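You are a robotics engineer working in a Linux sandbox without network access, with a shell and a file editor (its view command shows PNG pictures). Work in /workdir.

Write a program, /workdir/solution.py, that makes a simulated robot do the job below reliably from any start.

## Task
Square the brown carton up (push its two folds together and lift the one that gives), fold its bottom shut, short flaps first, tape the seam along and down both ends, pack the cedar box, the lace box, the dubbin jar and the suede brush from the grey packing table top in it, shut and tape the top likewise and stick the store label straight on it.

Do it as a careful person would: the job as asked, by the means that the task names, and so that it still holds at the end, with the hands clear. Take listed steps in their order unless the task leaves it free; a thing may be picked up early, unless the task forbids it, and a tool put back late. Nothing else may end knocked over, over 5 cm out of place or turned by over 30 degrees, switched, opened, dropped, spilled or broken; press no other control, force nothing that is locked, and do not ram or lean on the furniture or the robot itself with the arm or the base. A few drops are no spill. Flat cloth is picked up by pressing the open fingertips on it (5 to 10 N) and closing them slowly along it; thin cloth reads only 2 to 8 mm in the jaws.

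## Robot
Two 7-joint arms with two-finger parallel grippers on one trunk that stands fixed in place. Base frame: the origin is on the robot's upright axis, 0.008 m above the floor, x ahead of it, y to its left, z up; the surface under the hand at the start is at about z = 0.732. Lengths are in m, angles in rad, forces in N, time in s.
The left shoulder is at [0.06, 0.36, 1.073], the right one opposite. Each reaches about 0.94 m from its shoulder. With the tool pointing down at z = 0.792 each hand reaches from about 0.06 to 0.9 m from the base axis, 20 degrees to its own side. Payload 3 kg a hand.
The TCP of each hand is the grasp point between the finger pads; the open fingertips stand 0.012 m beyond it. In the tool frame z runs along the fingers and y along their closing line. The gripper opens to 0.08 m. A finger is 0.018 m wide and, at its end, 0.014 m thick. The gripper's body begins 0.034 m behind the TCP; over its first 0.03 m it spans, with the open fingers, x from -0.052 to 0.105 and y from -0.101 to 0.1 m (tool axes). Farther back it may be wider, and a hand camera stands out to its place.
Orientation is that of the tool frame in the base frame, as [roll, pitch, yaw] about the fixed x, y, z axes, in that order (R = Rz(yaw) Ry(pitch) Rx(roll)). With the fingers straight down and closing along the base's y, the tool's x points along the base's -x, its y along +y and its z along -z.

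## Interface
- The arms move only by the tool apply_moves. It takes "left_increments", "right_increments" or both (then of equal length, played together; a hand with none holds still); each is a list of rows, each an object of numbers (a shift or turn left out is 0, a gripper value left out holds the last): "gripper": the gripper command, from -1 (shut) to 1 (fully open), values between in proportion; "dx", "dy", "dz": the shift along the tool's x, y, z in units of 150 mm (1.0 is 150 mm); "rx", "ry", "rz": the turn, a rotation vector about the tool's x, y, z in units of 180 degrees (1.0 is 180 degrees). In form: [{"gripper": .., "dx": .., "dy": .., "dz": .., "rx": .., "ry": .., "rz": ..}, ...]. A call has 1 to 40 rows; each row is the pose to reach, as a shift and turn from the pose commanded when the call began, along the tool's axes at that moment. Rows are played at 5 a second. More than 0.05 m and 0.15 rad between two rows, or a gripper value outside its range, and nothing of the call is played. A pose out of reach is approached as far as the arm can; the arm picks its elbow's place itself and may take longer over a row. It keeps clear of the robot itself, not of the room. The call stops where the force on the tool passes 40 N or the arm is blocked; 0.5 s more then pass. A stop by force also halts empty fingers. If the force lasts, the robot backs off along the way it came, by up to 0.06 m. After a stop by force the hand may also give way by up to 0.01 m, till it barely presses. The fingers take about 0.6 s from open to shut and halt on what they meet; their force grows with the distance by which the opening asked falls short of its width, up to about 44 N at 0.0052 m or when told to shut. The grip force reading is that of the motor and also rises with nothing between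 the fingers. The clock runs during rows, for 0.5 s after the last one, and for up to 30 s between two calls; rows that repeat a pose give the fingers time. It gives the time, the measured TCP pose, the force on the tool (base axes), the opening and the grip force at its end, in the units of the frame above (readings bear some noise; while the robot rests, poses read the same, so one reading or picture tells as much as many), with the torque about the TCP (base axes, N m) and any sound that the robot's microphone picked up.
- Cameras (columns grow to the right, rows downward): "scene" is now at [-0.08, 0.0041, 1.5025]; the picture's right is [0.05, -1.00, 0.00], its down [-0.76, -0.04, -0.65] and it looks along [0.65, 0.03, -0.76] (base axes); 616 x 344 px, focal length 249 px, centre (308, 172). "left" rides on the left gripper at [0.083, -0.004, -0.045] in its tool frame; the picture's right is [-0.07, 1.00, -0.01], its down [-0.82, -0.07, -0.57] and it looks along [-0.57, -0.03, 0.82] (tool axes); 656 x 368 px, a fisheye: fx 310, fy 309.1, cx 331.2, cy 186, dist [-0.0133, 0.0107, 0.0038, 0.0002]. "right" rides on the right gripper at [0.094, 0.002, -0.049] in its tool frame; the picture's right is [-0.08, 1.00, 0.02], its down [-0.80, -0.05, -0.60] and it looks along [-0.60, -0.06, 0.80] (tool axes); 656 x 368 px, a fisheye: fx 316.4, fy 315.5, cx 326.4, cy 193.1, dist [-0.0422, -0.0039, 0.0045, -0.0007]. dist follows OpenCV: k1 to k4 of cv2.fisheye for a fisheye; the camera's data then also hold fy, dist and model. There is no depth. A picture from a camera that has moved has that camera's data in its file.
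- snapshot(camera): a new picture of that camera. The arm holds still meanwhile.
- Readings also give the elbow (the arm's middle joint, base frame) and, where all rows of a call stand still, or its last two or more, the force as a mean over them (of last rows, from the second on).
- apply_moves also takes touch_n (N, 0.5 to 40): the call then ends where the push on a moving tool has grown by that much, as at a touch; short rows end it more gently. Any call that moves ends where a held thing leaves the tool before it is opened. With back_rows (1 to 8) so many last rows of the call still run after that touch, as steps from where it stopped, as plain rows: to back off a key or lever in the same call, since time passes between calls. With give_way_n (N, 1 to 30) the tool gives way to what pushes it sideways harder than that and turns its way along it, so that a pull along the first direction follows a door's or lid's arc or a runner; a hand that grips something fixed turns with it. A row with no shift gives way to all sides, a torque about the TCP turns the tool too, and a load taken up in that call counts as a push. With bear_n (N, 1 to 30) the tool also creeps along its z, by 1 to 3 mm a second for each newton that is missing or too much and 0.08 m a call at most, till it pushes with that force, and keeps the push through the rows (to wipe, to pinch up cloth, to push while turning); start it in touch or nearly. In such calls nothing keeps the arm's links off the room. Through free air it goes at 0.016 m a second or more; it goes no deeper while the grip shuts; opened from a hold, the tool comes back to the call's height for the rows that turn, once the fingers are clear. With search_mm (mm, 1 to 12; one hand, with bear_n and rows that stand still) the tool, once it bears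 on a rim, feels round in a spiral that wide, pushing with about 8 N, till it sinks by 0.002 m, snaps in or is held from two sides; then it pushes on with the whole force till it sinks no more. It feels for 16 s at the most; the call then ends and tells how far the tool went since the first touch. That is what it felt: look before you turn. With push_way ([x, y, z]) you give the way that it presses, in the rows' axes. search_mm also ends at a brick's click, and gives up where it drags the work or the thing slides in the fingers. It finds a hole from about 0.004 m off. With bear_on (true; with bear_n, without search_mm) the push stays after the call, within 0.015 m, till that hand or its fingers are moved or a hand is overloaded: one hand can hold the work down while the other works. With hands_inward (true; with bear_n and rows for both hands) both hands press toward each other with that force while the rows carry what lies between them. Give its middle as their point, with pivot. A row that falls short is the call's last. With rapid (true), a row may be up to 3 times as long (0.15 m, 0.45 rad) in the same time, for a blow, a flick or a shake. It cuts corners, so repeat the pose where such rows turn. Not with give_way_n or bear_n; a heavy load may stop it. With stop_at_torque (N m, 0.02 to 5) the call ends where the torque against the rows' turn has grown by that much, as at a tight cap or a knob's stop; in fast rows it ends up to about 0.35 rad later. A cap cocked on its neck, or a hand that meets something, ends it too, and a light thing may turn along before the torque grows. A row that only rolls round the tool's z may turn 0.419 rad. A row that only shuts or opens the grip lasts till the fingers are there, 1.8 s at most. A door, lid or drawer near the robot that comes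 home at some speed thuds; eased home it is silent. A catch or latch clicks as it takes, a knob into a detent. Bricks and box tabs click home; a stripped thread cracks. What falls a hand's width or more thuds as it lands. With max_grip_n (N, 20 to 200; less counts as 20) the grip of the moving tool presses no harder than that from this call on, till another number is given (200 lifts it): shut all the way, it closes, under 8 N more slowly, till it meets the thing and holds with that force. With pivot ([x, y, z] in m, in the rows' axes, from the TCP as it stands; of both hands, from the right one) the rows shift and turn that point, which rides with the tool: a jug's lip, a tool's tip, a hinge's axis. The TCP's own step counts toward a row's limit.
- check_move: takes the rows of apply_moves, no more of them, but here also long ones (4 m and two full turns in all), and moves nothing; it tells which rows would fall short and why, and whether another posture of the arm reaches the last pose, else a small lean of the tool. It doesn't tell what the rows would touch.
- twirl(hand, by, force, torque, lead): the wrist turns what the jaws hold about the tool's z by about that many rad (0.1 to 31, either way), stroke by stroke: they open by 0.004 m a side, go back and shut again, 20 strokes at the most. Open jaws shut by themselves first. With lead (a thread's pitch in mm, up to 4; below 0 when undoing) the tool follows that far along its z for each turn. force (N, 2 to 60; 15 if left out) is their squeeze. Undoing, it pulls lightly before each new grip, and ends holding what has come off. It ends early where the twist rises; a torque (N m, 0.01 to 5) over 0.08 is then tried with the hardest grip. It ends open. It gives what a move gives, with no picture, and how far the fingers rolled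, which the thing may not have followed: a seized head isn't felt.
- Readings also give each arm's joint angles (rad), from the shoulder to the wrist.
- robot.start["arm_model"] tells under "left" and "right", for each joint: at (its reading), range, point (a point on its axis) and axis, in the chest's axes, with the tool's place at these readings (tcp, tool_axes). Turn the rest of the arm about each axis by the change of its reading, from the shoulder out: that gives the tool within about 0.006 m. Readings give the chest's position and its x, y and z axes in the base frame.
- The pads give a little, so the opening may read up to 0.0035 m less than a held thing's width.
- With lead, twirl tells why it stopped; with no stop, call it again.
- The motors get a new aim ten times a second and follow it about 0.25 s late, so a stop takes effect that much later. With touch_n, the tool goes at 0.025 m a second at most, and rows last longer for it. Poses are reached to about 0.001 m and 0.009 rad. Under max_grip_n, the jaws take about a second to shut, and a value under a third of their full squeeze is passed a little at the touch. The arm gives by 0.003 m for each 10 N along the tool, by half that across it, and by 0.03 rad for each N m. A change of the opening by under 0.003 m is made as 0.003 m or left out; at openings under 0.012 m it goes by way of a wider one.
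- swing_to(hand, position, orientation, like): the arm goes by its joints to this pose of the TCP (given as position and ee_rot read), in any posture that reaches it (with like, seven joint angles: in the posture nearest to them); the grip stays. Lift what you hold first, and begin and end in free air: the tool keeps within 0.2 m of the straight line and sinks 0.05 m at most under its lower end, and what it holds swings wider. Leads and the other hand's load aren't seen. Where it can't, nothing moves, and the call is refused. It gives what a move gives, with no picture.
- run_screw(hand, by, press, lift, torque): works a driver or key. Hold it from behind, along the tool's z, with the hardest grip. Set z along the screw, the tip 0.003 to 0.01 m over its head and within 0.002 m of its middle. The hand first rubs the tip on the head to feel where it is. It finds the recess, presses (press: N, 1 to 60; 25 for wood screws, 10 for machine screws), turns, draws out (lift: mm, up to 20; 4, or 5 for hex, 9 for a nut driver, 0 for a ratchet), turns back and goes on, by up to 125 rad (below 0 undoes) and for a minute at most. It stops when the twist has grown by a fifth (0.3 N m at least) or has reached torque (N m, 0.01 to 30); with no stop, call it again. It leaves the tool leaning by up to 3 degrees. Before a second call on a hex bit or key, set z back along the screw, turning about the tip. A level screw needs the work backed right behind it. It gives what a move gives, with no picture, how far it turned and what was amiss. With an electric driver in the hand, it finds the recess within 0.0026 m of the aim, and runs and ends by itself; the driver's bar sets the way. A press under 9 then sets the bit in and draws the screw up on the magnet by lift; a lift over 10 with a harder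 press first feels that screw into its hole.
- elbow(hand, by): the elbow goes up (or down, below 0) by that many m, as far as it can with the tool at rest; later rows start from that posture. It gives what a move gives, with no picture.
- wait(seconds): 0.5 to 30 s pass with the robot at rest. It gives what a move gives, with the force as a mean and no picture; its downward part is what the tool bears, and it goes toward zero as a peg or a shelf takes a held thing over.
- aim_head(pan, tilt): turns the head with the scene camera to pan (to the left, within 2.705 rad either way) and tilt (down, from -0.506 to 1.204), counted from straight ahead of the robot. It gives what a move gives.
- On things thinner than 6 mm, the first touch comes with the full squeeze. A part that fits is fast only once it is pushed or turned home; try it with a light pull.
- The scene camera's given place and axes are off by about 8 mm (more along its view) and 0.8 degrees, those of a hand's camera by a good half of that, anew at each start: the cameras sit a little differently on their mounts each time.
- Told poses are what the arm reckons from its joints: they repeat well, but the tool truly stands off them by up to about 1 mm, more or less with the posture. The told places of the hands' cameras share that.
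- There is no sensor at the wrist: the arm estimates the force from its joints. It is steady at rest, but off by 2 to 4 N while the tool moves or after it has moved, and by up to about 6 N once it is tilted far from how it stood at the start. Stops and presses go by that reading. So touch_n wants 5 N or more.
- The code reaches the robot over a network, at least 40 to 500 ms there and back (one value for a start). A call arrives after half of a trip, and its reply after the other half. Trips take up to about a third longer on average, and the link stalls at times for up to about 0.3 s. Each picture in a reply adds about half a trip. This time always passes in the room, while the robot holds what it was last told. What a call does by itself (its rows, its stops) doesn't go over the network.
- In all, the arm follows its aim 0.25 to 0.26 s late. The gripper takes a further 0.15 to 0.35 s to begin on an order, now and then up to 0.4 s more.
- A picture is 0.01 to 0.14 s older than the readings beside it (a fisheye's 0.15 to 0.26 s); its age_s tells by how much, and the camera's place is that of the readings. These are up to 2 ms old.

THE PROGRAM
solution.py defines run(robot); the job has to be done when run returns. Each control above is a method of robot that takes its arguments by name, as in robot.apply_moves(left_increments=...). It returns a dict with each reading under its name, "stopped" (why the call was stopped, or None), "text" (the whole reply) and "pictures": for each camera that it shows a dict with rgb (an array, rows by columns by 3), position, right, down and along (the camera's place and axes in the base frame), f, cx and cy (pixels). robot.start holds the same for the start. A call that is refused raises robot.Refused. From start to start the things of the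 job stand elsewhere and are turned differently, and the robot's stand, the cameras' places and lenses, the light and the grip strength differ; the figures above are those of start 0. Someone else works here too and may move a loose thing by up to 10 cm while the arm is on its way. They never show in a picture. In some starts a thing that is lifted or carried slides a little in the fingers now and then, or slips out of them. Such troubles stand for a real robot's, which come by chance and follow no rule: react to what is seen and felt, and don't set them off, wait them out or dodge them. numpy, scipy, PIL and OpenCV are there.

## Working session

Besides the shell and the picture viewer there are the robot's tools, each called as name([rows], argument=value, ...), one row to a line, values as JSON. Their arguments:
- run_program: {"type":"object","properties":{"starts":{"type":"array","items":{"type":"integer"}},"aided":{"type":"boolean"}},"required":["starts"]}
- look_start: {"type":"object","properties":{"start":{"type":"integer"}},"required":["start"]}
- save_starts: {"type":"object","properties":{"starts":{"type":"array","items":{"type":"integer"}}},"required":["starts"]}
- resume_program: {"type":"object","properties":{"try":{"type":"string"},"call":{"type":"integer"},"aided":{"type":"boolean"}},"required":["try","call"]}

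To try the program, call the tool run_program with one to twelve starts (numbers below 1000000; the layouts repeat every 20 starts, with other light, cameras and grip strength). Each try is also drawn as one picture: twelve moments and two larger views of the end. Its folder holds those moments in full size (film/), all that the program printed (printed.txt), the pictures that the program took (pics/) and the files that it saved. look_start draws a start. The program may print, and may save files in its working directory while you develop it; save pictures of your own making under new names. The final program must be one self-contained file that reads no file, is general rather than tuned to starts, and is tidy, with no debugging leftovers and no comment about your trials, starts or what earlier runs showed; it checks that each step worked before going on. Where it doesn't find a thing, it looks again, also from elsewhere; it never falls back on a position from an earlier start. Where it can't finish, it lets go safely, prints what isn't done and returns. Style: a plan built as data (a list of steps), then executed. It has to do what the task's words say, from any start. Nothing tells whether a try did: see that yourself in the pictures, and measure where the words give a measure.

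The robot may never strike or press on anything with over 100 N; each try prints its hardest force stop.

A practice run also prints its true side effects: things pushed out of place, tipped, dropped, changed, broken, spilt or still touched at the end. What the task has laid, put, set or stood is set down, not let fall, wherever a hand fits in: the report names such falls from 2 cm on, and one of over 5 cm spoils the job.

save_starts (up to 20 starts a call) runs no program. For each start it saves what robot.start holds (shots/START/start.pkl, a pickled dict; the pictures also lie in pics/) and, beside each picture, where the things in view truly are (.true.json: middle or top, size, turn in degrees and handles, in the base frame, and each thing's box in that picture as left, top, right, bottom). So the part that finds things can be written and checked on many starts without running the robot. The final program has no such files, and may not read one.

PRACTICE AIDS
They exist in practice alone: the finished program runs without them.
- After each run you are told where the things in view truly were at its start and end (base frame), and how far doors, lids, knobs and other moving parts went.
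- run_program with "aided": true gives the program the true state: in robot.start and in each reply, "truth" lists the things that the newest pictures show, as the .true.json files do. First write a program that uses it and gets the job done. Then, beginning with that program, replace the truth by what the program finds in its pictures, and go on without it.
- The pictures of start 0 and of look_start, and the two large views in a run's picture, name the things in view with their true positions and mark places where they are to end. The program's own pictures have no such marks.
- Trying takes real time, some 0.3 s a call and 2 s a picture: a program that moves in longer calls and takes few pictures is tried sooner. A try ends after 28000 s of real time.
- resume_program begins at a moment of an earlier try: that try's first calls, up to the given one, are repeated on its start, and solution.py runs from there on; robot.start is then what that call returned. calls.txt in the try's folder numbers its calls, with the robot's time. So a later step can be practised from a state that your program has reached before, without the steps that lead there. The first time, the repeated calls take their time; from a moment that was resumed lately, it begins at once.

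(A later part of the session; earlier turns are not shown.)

```bash
cd /workdir && cat src/60_steps.py
```

```text
# ---------------------------------------------------------------- the steps

def calibrate(bench, views, flat, height_doubt, spans):
    """Fit the flat carton's place and the cameras' errors to each other."""
    fit = fit_outline(views, lambda v: Place(v[:3], v[3]).put(KINDS['flat carton'].solids), flat.values,
                      [0.03, 0.03, height_doubt, 5], 'tan', spans=spans, loose=list(bench.cameras.values()))
    expect(fit.agreement > 0.6, 'the views of the flat carton do not agree')
    return Place(fit.values[:3], fit.values[3])


def slot_depth(views, flat):
    """How clearly the slots between the upper flaps show where they would be, away from the fold that gives."""
    across = flat.world(lattice(np.arange(-0.047, -0.022, 0.002), [-0.11, -0.095, -0.08, 0.08, 0.095, 0.11], FLAT_THICKNESS))
    return sum(np.ptp(sample(view.contrast('white'), view.pixels(across)).mean(1)) for view in views)


def survey(bench):
    arms = bench.arms
    for wide in bench.overviews():
        flat = find('flat carton', wide, Place((0.6, 0, TABLE_HEIGHT), -90), (0.32, 0.5))
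        if flat:
            break
    expect(flat, 'the flat carton is nowhere to be seen')
    facing, close = Place(flat.origin, heading(flat.origin)), []
    arms.both([Pose(facing(-0.04, 0.17 * side, 0.3), leaning(-side * facing.s, 5, side * facing.s)) for side in (1, -1)], hold=1)
    close += bench.look(*HANDS)
    arms.both([Pose(facing(-0.1, 0.135 * side, 0.27), pointing(-Z, -facing.e)) for side in (1, -1)], hold=1)
    close += bench.look(*HANDS)
    flat = calibrate(bench, wide + close, flat, 0.015, (0.03, 0.02, 0.012, 0.006, 0.003))
    flat = max(flat, flat.shifted(turn=180), key=lambda place: slot_depth(close, place))

    feeling = fingertip(flat(z=FLAT_THICKNESS), pointing(-Z, -facing.e), 0)
    arms.both((feeling.moved(0.12 * Z), watching('right', flat)))
    arms.move('left', feeling.moved(0.012 * Z), step=0.02)
    expect(arms.move('left', feeling.moved(-0.012 * Z), step=0.002, touch_n=6), 'the carton is not felt where it is seen')
    arms.bear('left', 8)
    height = arms.pose('left').p[2] - TIP - FLAT_THICKNESS - 0.002
    bench.rise('left')
    flat = calibrate(bench, wide + close, Place([*flat.origin[:2], height], flat.yaw), 0.0001, (0.006, 0.003, 0.002))

    table = find('table', wide, Place((0.4, 0, height), 0), (0.25, 0.4))
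    expect(table, "the table's edges are not seen")
    bench.things, bench.carton = {'table': table}, Carton(flat, 'lying', FLAT_ANGLE)
    for name, e, s in (('blue store box', 0.6, 0.4), ('green store box', 0.6, -0.4), ('leaflet', 0.47, 0)):
        place = find(name, wide, table.shifted(e, s), (0.2, 0.25))
        expect(place, f'the {name} is not seen')
        bench.things[name] = place
    for name in ('tape gun', 'label', *GOODS):
        if not bench.find(name, wide + close):
            bench.seek(name, HANDS)


def pick_up(bench, hand, name, hold, heights, widths, force):
    """Take a thing at the pose hold(place), looking at it from each of the heights on the way down."""
    arms = bench.arms
    for _ in range(4):
        pose = hold(bench.hover(hand, name, hold, heights))
        arms.move(hand, pose.moved(0.035 * Z))
        if not arms.move(hand, pose, step=0.005, touch_n=12):
            if widths[0] < arms.shut(hand, force) < widths[1]:
                return pose
            arms.release(hand, pose.width)
        bench.rise(hand)
    raise Trouble(f'the fingers do not get hold of the {name}')


def take(bench, name, grip):
    """Pick one of the goods up with the left hand; grip(place) tells the turn and lean of the hand."""
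    width = GOODS[name].size[1]
    widths = (width - 0.008, width + 0.004)

    def hold(place):
        pose = gripping(name, place, *grip(place))
        expect(ease('left', pose, bench.solids_round(name)) > -0.003, f'the hand has no room at the {name}')
        return pose

    pose = pick_up(bench, 'left', name, hold, (0.12, 0.05), widths, 20)
    bench.arms.holds['left'] = Hold(widths[0], lambda: (bench.rise('left'), set_down(bench, 'left', pose)))


def set_down(bench, hand, pose, height=0.25):
    """Carry what a hand holds to a pose on the table, coming from that height, and let go."""
    arms = bench.arms
    arms.move(hand, within_reach(hand, pose.moved(height * Z).jaws(0)), pose.moved(0.015 * Z).jaws(0), step=0.03)
    arms.move(hand, pose.jaws(0), step=0.002, touch_n=9)
    arms.release(hand, pose.width)
    bench.rise(hand)


def carry(bench, name, spot, grip):
    height = 0.065 if bench.carton.stance == 'lying' else 0.22
    take(bench, name, lambda place: grip)
    bench.arms.move('left', within_reach('left', bench.arms.aim['left'].moved(height * Z)), step=0.025)
    set_down(bench, 'left', gripping(name, spot, *grip), height)


def drag(bench, name, spot, turn):
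    start = dragging(name, bench.hover('left', name, lambda place: dragging(name, place, turn), (0.12, 0.05)), turn)
    bench.arms.move('left', start.moved(0.012 * Z), hold=2)
    bench.arms.move('left', start.moved(0.001 * Z), step=0.003)
    bench.arms.move('left', *[start.moved(0.001 * Z)] * 6, dragging(name, spot, turn).moved(0.001 * Z), step=0.006, bear_n=7)
    bench.rise('left')


def move_aside(bench, names, room):
    """Bring one of these goods to a better spot, if there is any. Tells whether there was."""
    things = bench.things
    carries = ((carry, name, choose_parking(things, name, bench.solids_round(name), room, bench.work, margin))
               for margin in (0.012, 0.003) for name in names)
    drags = ((drag, name, choose_drag(name, things[name], bench.solids_round(name)))
             for name in names if not possible_grips(name, things[name], bench.solids_round(name), 0.003))
    for move, name, way in itertools.chain(carries, drags):
        if way:
            move(bench, name, *way)
            if not bench.find(name, bench.look('left'), near=way[0]):
                bench.seek(name, ['left'])
            return True
    return False


def make_room(bench):
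    things = bench.things
    bench.work = choose_work_place(things)
    bench.squaring = choose_squaring_place(things, bench.carton.place, bench.work)
    room = room_needed(bench.carton.place, bench.squaring, bench.work)
    bench.arms.move('right', lookout('right'))
    for _ in range(3 * len(GOODS)):
        if not move_aside(bench, [name for name in GOODS if not can_stay(things, name, room, bench.work)], room):
            break


def slide_carton(bench):
    """Two fingertips press on the flat carton and slide it to where there is room at both folds."""
    arms, goal, flat = bench.arms, bench.squaring, bench.see_carton().place
    for _ in range(7):
        if flat.distance(goal) < 0.008 and abs(wrap(flat.yaw - goal.yaw)) < 3:
            return
        path = [place for place in sliding_path(flat, goal, 13) if abs(wrap(place.yaw - flat.yaw)) < 62]
        hold = sliding_hold(path)
        arms.both(sliding(flat, hold, 0.08), sliding(flat, hold, 0.012))
        arms.both(sliding(flat, hold, 0.001), step=0.003)
        arms.both(*[sliding(place, hold, 0.001) for place in path[:1] * 6 + path], step=0.012, turn=0.05, hold=1, bear_n=8)
        bench.rise(*HANDS)
        flat = bench.see_carton({'place': path[-1]}, {}).place
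    raise Trouble('the flat carton does not slide into place')


def square_up(bench):
    """Push the folds together, lift the one that gives, and bend the creases past square so that the carton stays open."""
    arms, tube = bench.arms, lying_place(bench.work)
    carton = bench.see_carton({'angle': FLAT_ANGLE}, {'angle': 25}, {'angle': 55}, {'angle': 66, 'place': tube})
    start, bite = (FLAT_ANGLE, next(bench.bites)) if carton.angle < 4.5 else (carton.angle, -0.001)
    flat, end = carton.place.shifted(SHORT * (1 - cos(start)) / 2), tube.shifted(0.035)
    squeeze = np.interp(start, [2, 13, 45], [0.01, 0.009, 0.002])
    arms.both(prising(flat, start, -0.03, 0.14), prising(flat, start, -0.022, 0.03))
    arms.both(prising(flat, start, -0.02, 0.005), step=0.005)
    arms.both(prising(flat, start, -0.014, 0, bite), prising(flat, start, squeeze, 0, bite), step=0.002, hold=1)
    stages = [stage for stage in ((6, 0.011), (13, 0.009), (20, 0.006), (28, 0.004)) if stage[0] > start]
    arms.both(*[prising(flat, *stage, 0, bite) for stage in [(start, squeeze), *stages]], step=0.005, hold=2)
    if (arms.force('right') - arms.force('left')) @ flat.e / 2 > 15:
        arms.both(prising(flat, start, squeeze, 0, bite), prising(flat, start, -0.02, 0.002), step=0.005)
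        raise Trouble('the fold does not give')
    arms.both(prising(flat, max(start, 45), 0.003), *[overbending(flat, *stage) for stage in OVERBENDING], step=0.008, hold=1)
    arms.both(*[overbending(flat.toward(end, share), *CARRYING) for share in np.linspace(0, 1, 10)], step=0.01, turn=0.05)
    arms.both(*[overbending(end, *stage) for stage in EASING], step=0.008)
    arms.both([arms.aim[hand].moved(0.01 * Z + out * end.e) for hand, out in zip(HANDS, (-0.02, 0.065))], step=0.008)
    bench.rise(*HANDS)
    carton = bench.see_carton({'angle': 66, 'place': tube}, {})
    expect(carton.angle > 48, 'the carton does not stay open')
    expect(carton.place.distance(tube) < 0.05 and abs(wrap(carton.place.yaw - tube.yaw)) < 20, 'the carton slipped')


def stand_on_top(bench):
    """Stand the open carton up by one of its bottom flaps."""
    arms, stand = bench.arms, bench.work.shifted(turn=CROSSWISE)
    standing = {'stance': 'on flaps', 'angle': 69, 'place': stand}
    carton = bench.see_carton({}, standing)
    if carton.stance == 'lying':
        tube, height = carton.place, SHORT * sin(carton.angle) + BOARD
        pinch = upending(tube, height, 0, 0, width=0.04)
        arms.move('left', lookout('left', 0.1, -0.15))
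        arms.move('right', Pose(pinch.p + 0.09 * Z - 0.05 * tube.s, rot(-tube.e, 35) @ pinch.R, 0.04), pinch.moved(-0.042 * tube.s))
        arms.move('right', pinch, step=0.012)
        arms.pinch_flap('right')
        arms.move('right', *[upending(tube.toward(stand, angle / 90), height, angle, 0.012 + 0.055 * ramp(angle, 0, 40))
                             for angle in range(0, 91, 10)], upending(stand, height, 90, 0.012), step=0.015)
        arms.move('right', upending(stand, height, 90, 0), step=0.003, hold=1)
        arms.release('right', 0.04)
        arms.move('right', upending(stand, height, 90, 0.02, 0.04), upending(stand.shifted(s=-0.01), height, 90, 0.04, 0.04))
        expect(bench.see_carton(standing, {}).stance == 'on flaps', 'the carton does not stand')


def crease_bottom_short_flaps(bench):
    arms, rim = bench.arms, bench.see_carton().rim
    arms.both(on_bottom_short_flaps(rim, 0, 0.04, 0.08), on_bottom_short_flaps(rim, 0, 0.015))
    arms.both(*[on_bottom_short_flaps(rim, angle) for angle in (*range(0, 120, 15), 119, 119, *range(105, 29, -15))], step=0.01)
    arms.both(on_bottom_short_flaps(rim, 0, 0.02), on_bottom_short_flaps(rim, 0, 0.04, 0.08))
    carton = bench.see_carton({'angle': 87, 'flaps': SHORTS_IN}, {'angle': 75, 'flaps': SHORTS_IN})
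    expect(carton.angle > 81, 'the short flaps do not hold the carton square')


def turn_lengthwise(bench):
    """Carry the standing carton to the work place by a long flap."""
    arms, start = bench.arms, bench.see_carton({}, {'place': bench.work}).place

    def pinch(place, up, width):
        return Pose(place(0, -(SHORT + BOARD) / 2, RIM_ON_FLAPS + FLAP - 0.02 + up), pointing(-Z, place.e), width)

    arms.move('right', pinch(start, 0.08, 0.04), pinch(start, 0.04, 0.04))
    arms.move('right', pinch(start, 0, 0.04), step=0.012)
    arms.pinch_flap('right')
    arms.move('right', *[pinch(start.toward(bench.work, share), 0.015, 0) for share in np.linspace(0, 1, 8)], step=0.015, turn=0.1)
    arms.move('right', pinch(bench.work, 0, 0), step=0.003, hold=1)
    arms.release('right', 0.03)
    arms.shift('right', 0.07 * Z)
    expect_at_work_place(bench, bench.see_carton({'place': bench.work, 'flaps': SHORTS_IN}))


def expect_at_work_place(bench, carton):
    off, askew = carton.place.distance(bench.work), abs(wrap(carton.place.yaw - bench.work.yaw))
    expect(off < 0.025 and askew < 8, 'the carton is not at the work place')


def crease_top_short_flaps(bench):
    creased = {'flaps': SPREAD_SHORTS_IN}
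    arms, rim = bench.arms, bench.see_carton({}, creased).rim
    arms.both(on_top_short_flaps(rim, 0, 0.02, 0.1), on_top_short_flaps(rim, 0, 0.018))
    arms.both(*[on_top_short_flaps(rim, angle) for angle in (0, 10, 20, *range(30, 120, 15), 119, 119, 90, 65, 45)], step=0.01)
    arms.both(on_top_short_flaps(rim, 45, up=0.1))
    expect(min(bench.see_carton(creased, {}).flaps[1::2]) > 45, 'a short flap springs back too far')


def fold_long_flaps(bench):
    """The left hand keeps the short flaps down till the first long flap is over them, then folds the second."""
    arms, carton = bench.arms, bench.see_carton({}, {'flaps': HALF_SHUT})
    rim, empty = carton.rim, carton.stance == 'on flaps'
    angles = [-10, 0, 12, 24, 36, 48] if empty else [-80, -60, -45, -30, -15, 0, 15, 30, 48]

    def on_flap_at(hand, angle, up=0.0):
        return on_long_flap(rim, hand, angle, up, by_edge=empty)

    arms.both((holding_short_flaps(rim, 0.12), on_flap_at('right', angles[0], 0.06 if empty else 0.14)),
              (holding_short_flaps(rim, 0.06), on_flap_at('right', angles[0], 0.015 if empty else 0.03)))
    arms.move('left', holding_short_flaps(rim, 0), step=0.01, hold=1)
    arms.move('right', *[on_flap_at('right', angle) for angle in angles[1:]], step=0.008, hold=1)
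    arms.move('left', holding_short_flaps(rim, 0.115), holding_short_flaps(rim, 0.13).moved(0.08 * rim.s), step=0.02)
    arms.move('right', *[on_flap_at('right', angle) for angle in (57, 68, 79, 90)], on_flap_at('right', 90, -0.003), step=0.008, hold=1)
    arms.bear('right', 14)
    arms.move('left', on_flap_at('left', angles[0], 0.05 if empty else 0.12), on_flap_at('left', angles[0], 0.015 if empty else 0.03))
    arms.move('left', *[on_flap_at('left', angle) for angle in (*angles[1:], 60, 75, 90)], on_flap_at('left', 90, -0.004), step=0.01, hold=3)
    arms.both(*[[on_flap_at(hand, angle) for hand in HANDS] for angle in (75, 60, 45, 30, 15)], step=0.012)
    arms.both([on_flap_at(hand, 0, 0.03) for hand in HANDS])
    arms.settle(*HANDS)
    expect(min(bench.see_carton({'flaps': HALF_SHUT}, {}).flaps[::2]) > 25, 'a long flap springs back too far')


def fetch_gun(bench):
    """Take the gun by its handle, with a finger braced against the roll, and rear it up. Returns how it sits in the fingers."""
    arms, things = bench.arms, bench.things
    feeder = solids_of(things, ['label'])

    def seat_at(place):
        gap = min(clearance(rearing_gun(place.shifted(e), 0).world(hand_points(0.05)), feeder) for e in (-0.017, 0.004))
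        return GUN_SEAT if gap > 0.006 else HIGH_GUN_SEAT

    def behind_roll(place):
        return rearing_gun(place.shifted(-0.017), 0, seat_at(place)).jaws(0.05)

    pick_up(bench, 'right', 'tape gun', behind_roll, (0.2, 0.1), (0.015, 0.03), 200)
    seat, place = seat_at(things['tape gun']), things['tape gun'].shifted(0.004)
    arms.release('right', 0.027)
    arms.move('right', rearing_gun(place, 0, seat), step=0.003)
    arms.shut('right')
    arms.holds['right'] = Hold(0.015, lambda: (bench.rise('right', height=0.44), return_gun(bench, seat)))
    arms.move('right', *[rearing_gun(place, share, seat) for share in np.linspace(0.1, 1, 10)], step=0.015, turn=0.1)
    return seat


def return_gun(bench, seat):
    arms, place = bench.arms, bench.things['tape gun']
    arms.move('right', rearing_gun(place, 1, seat).moved(0.1 * Z), rearing_gun(place, 1, seat).moved(0.02 * Z))
    arms.move('right', *[rearing_gun(place, share, seat) for share in np.linspace(1, 0.02, 11)], step=0.012, turn=0.1)
    arms.move('right', rearing_gun(place, 0, seat), step=0.002, touch_n=10)
    arms.release('right', 0.05)
    arms.shift('right', -0.01 * place.e)
    bench.rise('right')


def roll_tape(bench, face, seat):
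    """Roll the tape up the far end, along the seam and down the near end, while the left hand holds the flaps shut."""
    arms, r, end = bench.arms, ROLLER_RADIUS, LONG / 2 + BOARD
    correction, handle_width = np.zeros(3), arms.width('right')

    def roller(pose):
        return gun_in_hand(pose, seat, GUN_ROLLER)

    def roll(*stages, **options):
        arms.move('right', *[taping(face, *stage, seat).moved(correction) for stage in stages], **options)
        log('ROLL', stages[-1][2], face.local(roller(arms.pose('right'))) * 1000, 'give', face.axes @ (roller(arms.pose('right')) - roller(arms.aim['right'])) * 1000, 'corr', face.axes @ correction * 1000, seat)  # DEV

    def press(stage, way, lag):
        """Go on or back till the carton holds the roller back by that much."""
        for _ in range(6):
            roll(stage, step=0.004, hold=1)
            missing = lag - (roller(arms.aim['right']) - roller(arms.pose('right'))) @ way - GUN_LEVERAGE * (arms.width('right') - handle_width)
            if abs(missing) < 0.0012:
                return
            correction[:] += missing * way
        raise Trouble('the roller does not bear on the carton')

    arms.move('right', taping(face, end + r + 0.02, 0.04, 88, seat).moved(-0.12 * face.s))
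    roll((end + r + 0.02, 0.02, 88), (end + r + 0.014, -0.055, 88), step=0.03)
    bench.look('right', 'scene')  # DEV
    press((end + r - 0.008, -0.055, 88), -face.e, 0.0065)
    roll((end + r - 0.008, -0.003, 88), (end + r - 0.003, 0.008, 88), (end + 0.005, r + 0.01, 88), (end - 0.004, r + 0.01, 88), step=0.007)
    roll((end - 0.004, r + 0.002, 88), step=0.003)
    arms.bear('right', 6, stay=False)
    slid = face.local(roller(arms.pose('right')))[2] - r
    expect(abs(slid) < 0.025, 'the gun has shifted in the fingers')
    seat = (seat[0] - slid, seat[1])
    roll((end - 0.01, r - 0.004, 88), (0.02, r - 0.004, 88), step=0.01, hold=1)
    arms.shift('left', 0.03 * Z, step=0.01)
    arms.shift('left', 0.2 * face.s + 0.05 * Z)
    arms.settle('left')
    roll((-0.02, r - 0.005, 70), (-0.06, r - 0.006, 52), (0.004 - end, r - 0.007, 40), step=0.012, hold=1)
    arms.move('left', pressing(face, 0.05, 0.2, 0.07, 0.06), pressing(face, 0.05, 0, 0.07, 0.06), pressing(face, 0.05, 0, 0.025, 0.06))
    arms.move('left', pressing(face, 0.05, 0, 0, 0.06), step=0.005)
    arms.bear('left', 16)
    roll((-end - 0.008, r - 0.007, 40), (-end - r - 0.008, 0, 38), (-end - r - 0.008, -0.007, 35), step=0.005)
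    press((0.008 - end - r, -0.007, 35), face.e, 0.0052)
    roll((0.009 - end - r, -0.05, 35), step=0.007, hold=1)
    roll((-end - r - 0.02, -0.05, 35), (-end - r - 0.02, 0.03, 45), step=0.015)
    arms.shift('left', 0.04 * Z, step=0.015)
    arms.settle('left')
    arms.move('left', watching('left', bench.carton.place))
    roll((-0.08, 0.06, 55), (0.05, 0.07, 80))
    bench.look('right', 'scene')  # DEV
    return seat


def tape_seen(views, face, points):
    """The share of points along the seam where the colour differs from that of the board on both sides."""
    across = np.linspace([-0.046, -0.017, 0.032], [-0.032, 0.017, 0.046], 8)
    differences = []
    for view in views:
        pixels = view.pixels(face.world(np.reshape(points, (-1, 1, 1, 3)) + across[..., None] * Y))
        colours = np.log(np.median([sample(channel, pixels) for channel in cv2.split(view.rgb)], axis=2))
        differences.append(np.linalg.norm(np.diff(colours), axis=0).min(1) * view.shows(pixels).all((1, 2)))
    log('TAPE', np.max(differences, axis=0).round(2))  # DEV
    return np.mean(np.max(differences, axis=0) > 0.13)


def tape_seam(bench):
    arms, face = bench.arms, bench.see_carton({'flaps': HALF_SHUT}, {'flaps': SHUT}).face
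    arms.both((holding_long_flaps(face, 0.1, JAW_LIMIT), lookout('right', 0.12, 0.1)))
    arms.move('left', holding_long_flaps(face, 0.06, JAW_LIMIT))
    arms.move('left', *[holding_long_flaps(face, up, width) for up, width in ((0.02, 0.08), (0.014, 0.065), (0.01, 0.05), (0.006, 0.035))], step=0.008)
    arms.move('left', holding_long_flaps(face, -0.003, 0.035), step=0.003)
    arms.bear('left', 14)
    seat = fetch_gun(bench)
    arms.shift('right', 0.1 * Z)
    return_gun(bench, roll_tape(bench, face, seat))
    face = bench.see_carton({'flaps': SHUT}).face
    arms.both([within_reach(hand, Pose(face(0.135 * side, 0.06 * side, 0.08), pointing(-Z, side * (face.e + 0.25 * face.s))))
               for hand, side in SIDE.items()], hold=1)
    views = bench.look(*HANDS)
    expect(tape_seen(views, face, patch(LONG - 0.02, 0, 0, count=(17, 1))) > 0.9, 'the seam is not taped all along')
    for view, side in zip(views, (1, -1)):
        down_end = [(side * (LONG / 2 + BOARD), 0, -down) for down in (0.012, 0.02, 0.028, 0.036)]
        expect(tape_seen([view], face, down_end) > 0.9, 'the tape does not run down both ends')


def turn_over(bench):
    """Turn the carton end over end between both hands, a quarter turn at a time."""
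    arms, squeeze = bench.arms, 0.0055
    carton = bench.see_carton({}, {'stance': 'on end', 'flaps': SHUT})
    quarters = [(0, 0.025, (0, 0.003), 'on end', SHUT), (90, 0.088, (0.002, 0), 'upright', OPEN)]
    quarters = quarters[('on flaps', 'on end', 'upright').index(carton.stance):]
    for start, below, _, _, _ in quarters[:1]:
        arms.both(clamping(carton.place, start, below, -0.04, 0.12))
    for start, below, lifts, stance, flaps in quarters:
        place = bench.carton.place
        arms.both(clamping(place, start, below, -0.015, lifts[0]), step=0.03)
        arms.both(clamping(place, start, below, squeeze, lifts[0]), step=0.003, hold=1)
        path = [clamping(place.toward(bench.work, turn / 90), start + turn, below, squeeze, 0.015) for turn in range(0, 91, 10)]
        arms.both(*path, step=0.02, turn=0.1, hold=1)
        arms.both(clamping(bench.work, start + 90, below, squeeze, lifts[1]), step=0.003, hold=2)
        expect((arms.force('left') - arms.force('right')) @ bench.work.s / 2 > 3, 'the carton slipped from between the hands')
        arms.both(clamping(bench.work, start + 90, below, -0.015, lifts[1]), step=0.005)
        bench.carton = Carton(bench.work, stance, 90, flaps)
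        if stance == 'upright':
            arms.both(clamping(bench.work, 180, below, -0.025, 0.02), clamping(bench.work, 180, below, -0.08, 0.18))
    expect(bench.see_carton({}, {'stance': 'on end', 'flaps': SHUT}).stance == 'upright', 'the carton is not upright')


def spread_long_flaps(bench):
    arms, rim = bench.arms, bench.see_carton({}, {'flaps': SPREAD}).rim
    arms.both(spreading(rim, 0, 0.16), spreading(rim, 0, 0.1))
    arms.both(*[spreading(rim, angle) for angle in (*range(0, 106, 15), *range(105, 29, -15))], step=0.012)
    bench.rise(*HANDS)
    expect(max(bench.see_carton({'flaps': SPREAD}, {}).flaps[::2]) < -40, 'a long flap does not stay out of the way')


def stow(bench, name):
    """Set what the left hand holds down in the carton."""
    arms, (roll, tilt, e, s, up), width = bench.arms, GOODS[name].stow, GOODS[name].size[1]
    bench.rise('left')
    place = bench.see_carton(hands=['right']).place

    def inside(share, above):
        return reaching_in(place, roll * share, tilt, e * share, s, up + above)

    arms.move('left', inside(0, 0.25 - up), inside(0, 0.16 - up))
    try:
        arms.move('left', inside(0, 0.015), step=0.012)
        try:
            arms.move('left', *[inside(share, 0.015 * (1 - share ** 2)) for share in (0.25, 0.5, 0.75, 1)], step=0.005, turn=0.06, hold=1)
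            arms.release('left', width + 0.004, width + 0.008, width + 0.014)
            arms.move('left', inside(1, 0.025), inside(0.66, 0.03), inside(0.33, 0.03), step=0.01, turn=0.08)
        finally:
            arms.move('left', inside(0, 0.03), step=0.01, turn=0.08)
    finally:
        arms.move('left', inside(0, 0.22 - up), step=0.02)


def seen_in_carton(bench, name):
    """Whether a patch of a thing's colour stands out against the carton's floor."""
    place = bench.carton.place
    bench.rise('left', height=0.25)
    bench.arms.move('left', Pose(place(0, -0.005, 0.25), pointing(-Z, place.s), JAW_LIMIT), hold=1)
    view, = bench.look('left')
    pixels = view.pixels(place.world(patch(LONG - 0.04, SHORT - 0.05, 0.04, count=(60, 33))))
    colour, light = (sample(view.contrast(tint), pixels) for tint in (KINDS[name].tint, 'white'))
    log('PACKED', name, (np.percentile(colour, 97) - np.percentile(colour, 30)) / np.percentile(light, 30))  # DEV
    return np.percentile(colour, 97) - np.percentile(colour, 30) > 0.8 * np.percentile(light, 30)


def pack(bench, name):
    things, work = bench.things, bench.carton.place

    def grip(place):
        return easiest_grip(name, place, round_open_carton(things, name, work))

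    for _ in range(3):
        if grip(things[name])[1] > 0.001 or not move_aside(bench, [name], work.world(working_needs()[1])):
            break
    take(bench, name, lambda place: grip(place)[:1])
    try:
        stow(bench, name)
    except Slipped:
        bench.rise('left')
        if any(bench.find(name, views) for views in bench.overviews()):
            raise
    expect(seen_in_carton(bench, name), f'the {name} is not seen in the carton')
    del things[name]


def peel_label(bench):
    """Pinch the label by a corner of its free end and peel it off the feeder. Returns the side and slant of the pinch."""
    arms = bench.arms
    label = bench.hover('right', 'label', lambda place: Pose(place(0.02), pointing(-Z, place.e)), [0.2])
    solids = solids_of(bench.things, [name for name in FIXTURES if name != 'label']) + bench.carton.solids
    pinch = max(((1, 0), (1, 20), (1, 40), (-1, 0), (-1, 20)),
                key=lambda pinch: min(0.008, *(ease('right', peeling(label, *pinch, out, 0, 0.02), solids) for out in (0, 0.034))))

    def corner(*stages, **options):
        arms.move('right', *[peeling(label, *pinch, *stage) for stage in stages], **options)

    corner((0.034, 0.1, 0.02), (0.034, 0.02, 0.02))
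    corner((0.034, 0.003, 0.02), (0.019, -0.003, 0.02), (0.004, -0.003, 0.02), (0, -0.003, 0.02), (0, 0, 0.014), step=0.004, hold=2)
    corner((0.002, 0.008, 0), step=0.003, hold=4)
    corner((-0.006, 0.033, 0), (-0.006, 0.07, 0), step=0.005)
    corner((-0.006, 0.14, 0), step=0.015)
    return pinch


def see_label(bench, spot):
    """The place of the label near a spot, as seen from straight above; None if it is not there."""
    bench.arms.move('left', Pose(spot(-0.04, 0, 0.14), pointing(-Z, -spot.e), JAW_LIMIT), hold=1)
    views = bench.look('left')
    marks = [('grey', 1, border(LABEL_LENGTH - 0.006, LABEL_WIDTH - 0.005, 0)), ('grey', -1, border(LABEL_LENGTH + 0.012, LABEL_WIDTH + 0.012, 0))]
    place, score = search(views, marks, spot, (0.03, 0.03), range(-30, 31, 3), 0.002)
    fit = fit_outline(views, lambda v: Place(v[:3], v[3]).put([block(LABEL_LENGTH, LABEL_WIDTH, 0.0005)]), place.values,
                      [0.01, 0.01, 0.005, 5], 'paper', spans=(0.004, 0.003, 0.002))
    log('LABEL', score, fit.agreement, spot.local(fit.values[:3]), fit.values[3] - spot.yaw, 'true', spot.local(TL()['centre']), wrap(TL()['yaw'] - 90 - spot.yaw, 180), TL()['foot_top_z'])  # DEV
    return Place(fit.values[:3], fit.values[3]) if score > 0.3 else None


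def stick_label(bench):
    """Hold the label over the carton, square it with the seam by sight, and press it on from its free end."""
    arms, face = bench.arms, bench.see_carton().face
    side, slant = peel_label(bench)
    fixtures = solids_of(bench.things, FIXTURES)
    spot = aim = max((face.shifted(e, LABEL_OFF_SEAM) for e in (0, -0.025, 0.025, -0.055, 0.055)),
                     key=lambda spot: min(0.015, *(ease('right', laying_label(spot, side, slant, 0.018, 0, 0.01, dip), fixtures) for dip in (3, -8))))

    def lay(*stage, dip=3, **options):
        arms.move('right', laying_label(aim, side, slant, *stage, dip=dip), **options)

    def dab(e, *heights):
        return [pressing(spot, e * side, 0, up) for up in heights]

    lay(0.11, 0, 0.1, step=0.03, turn=0.12)
    for _ in range(2):
        lay(0.03, 0, dip=-8, step=0.015, hold=2)
        label = see_label(bench, spot.shifted(z=0.03))
        expect(label, 'the label is not in the fingers')
        aim = Place(spot(*label.local(aim.origin)[:2]), aim.yaw + spot.yaw - label.yaw)
    lay(0.018, 0, step=0.004)
    arms.shift('left', 0.14 * spot.s)
    arms.move('left', pressing(spot, 0.032 * side, 0.116, 0.1), *dab(0.032, 0.025))
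    arms.move('left', *dab(0.032, -0.004), step=0.004, hold=2)
    lay(0.018, 0.014, hold=3)
    lay(0.018, 0.014, 0.02, step=0.004)
    lay(0.05, 0.014, 0.03, step=0.008)
    lay(0.1, 0.014, 0.1)
    arms.move('left', *dab(0.032, 0.02), *[pose for e in (0.01, -0.012, -0.034) for pose in dab(e, 0.02, -0.004, -0.004, -0.004, 0.02)], step=0.005)
    bench.rise(*HANDS)
    arms.move('right', lookout('right'))
    label = see_label(bench, spot)
    expect(label and abs(label.yaw - spot.yaw) < 4, 'the label does not lie straight on the carton')


def withdraw(bench):
    bench.rise(*HANDS)
    bench.arms.both([lookout(hand) for hand in HANDS])
```

resume_program(try="084_start103", call=135, aided=true)

```text
start 103: the program ran to its end; ended at 371 s after 55 calls; force stops 0; side effects: kit carton back bottom is still touched; kit gun is still touched; picture: runs/085_start103/film.png
truly, at the start (base frame, m): cedar box middle [0.641, 0.515, 0.763], turned -10.0 degrees; brown carton inside top [0.641, 0.315, 0.823], turned -173.0 degrees; lace box middle [0.527, 0.458, 0.758], turned -99.0 degrees; dubbin jar middle [0.558, 0.667, 0.767], turned 76.0 degrees; suede brush middle [0.43, 0.589, 0.761], turned -93.0 degrees; store label middle [0.671, -0.254, 0.82], turned -76.0 degrees; brown carton back top flap middle [0.508, 0.164, 0.756], turned to 0.0 degrees (shut 90.0, open 0.0); brown carton right top flap middle [0.473, 0.164, 0.749], turned to -0.0 degrees (shut 90.0, open 0.0); brown carton front top flap middle [0.657, 0.182, 0.747], turned to 0.0 degrees (shut 90.0, open 0.0); brown carton left top flap middle [0.691, 0.19, 0.753], turned to 0.0 degrees (shut 90.0, open 0.0); brown carton back wall middle [0.498, 0.252, 0.756],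 turned to 178.0 degrees (shut 90.0, open 0.0); red tape gun middle [0.643, -0.103, 0.774], turned 24.0 degrees; brown carton right wall middle [0.463, 0.248, 0.749], turned to 2.0 degrees (shut 90.0, open 0.0); brown carton right bottom flap middle [0.453, 0.332, 0.749], turned to -0.0 degrees (shut 90.0, open 0.0); brown carton left wall middle [0.681, 0.274, 0.753], turned to 2.0 degrees (shut 90.0, open 0.0); brown carton back bottom flap middle [0.487, 0.34, 0.756], turned to 0.0 degrees (shut 90.0, open 0.0)
truly, at the end (base frame, m): brown carton middle [0.52, 0.089, 0.871], turned 1.0 degrees; cedar box middle [0.641, 0.515, 0.763], turned -10.0 degrees; brown carton inside top [0.518, 0.166, 0.916], turned 1.0 degrees; lace box middle [0.425, 0.456, 0.758], turned -168.0 degrees; dubbin jar middle [0.558, 0.667, 0.767], turned 76.0 degrees; suede brush middle [0.43, 0.589, 0.761], turned -93.0 degrees; store label middle [0.671, -0.254, 0.82], turned -76.0 degrees; brown carton back bottom flap middle [0.523, 0.205, 0.922], turned to 90.3 degrees (shut 90.0, open 0.0); red tape gun middle [0.235, 0.167, 0.949], turned 2.0 degrees; brown carton front bottom flap middle [0.519, 0.127, 0.922], turned to 90.3 degrees (shut 90.0, open 0.0); brown carton right wall middle [0.633, 0.169, 0.871], turned to 87.4 degrees (shut 90.0, open 0.0); brown carton back wall middle [0.522, 0.243, 0.871], turned to 92.6 degrees (shut 90.0, open 0.0); brown carton left bottom flap middle [0.447, 0.163, 0.918], turned to 90.0 degrees (shut 90.0, open 0.0); brown carton right top flap middle [0.633, 0.169, 0.787], turned to -0.1 degrees (shut 90.0, open 0.0); brown carton left wall middle [0.409, 0.163, 0.871], turned to 87.4 degrees (shut 90.0, open 0.0); brown carton front top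 flap middle [0.52, 0.09, 0.783], turned to 1.5 degrees (shut 90.0, open 0.0)
truly, parts that move: brown carton back top flap turns from 90 (shut) to 0 (open) degrees: 0 at the start, -0.1 to 1.3 on the way, 0.4 at the end; brown carton right top flap turns from 90 (shut) to 0 (open) degrees: -0 at the start, -0.1 to -0 on the way, -0.1 at the end; brown carton front top flap turns from 90 (shut) to 0 (open) degrees: 0 at the start, 0 to 7.6 on the way, 1.5 at the end; brown carton left top flap turns from 90 (shut) to 0 (open) degrees: 0 at the start, 0 to 0 on the way, 0 at the end; brown carton back wall turns from 90 (shut) to 0 (open) degrees: 178 at the start, 52.9 to 178 on the way, 92.6 at the end; brown carton right wall turns from 90 (shut) to 0 (open) degrees: 2 at the start, 2 to 127.1 on the way, 87.4 at the end; brown carton right bottom flap turns from 90 (shut) to 0 (open) degrees: -0 at the start, -0.1 to 96.5 on the way, 90 at the end; brown carton left wall turns from 90 (shut) to 0 (open) degrees: 2 at the start, 2 to 127.1 on the way, 87.4 at the end
The carton is packed, taped and labelled.
```

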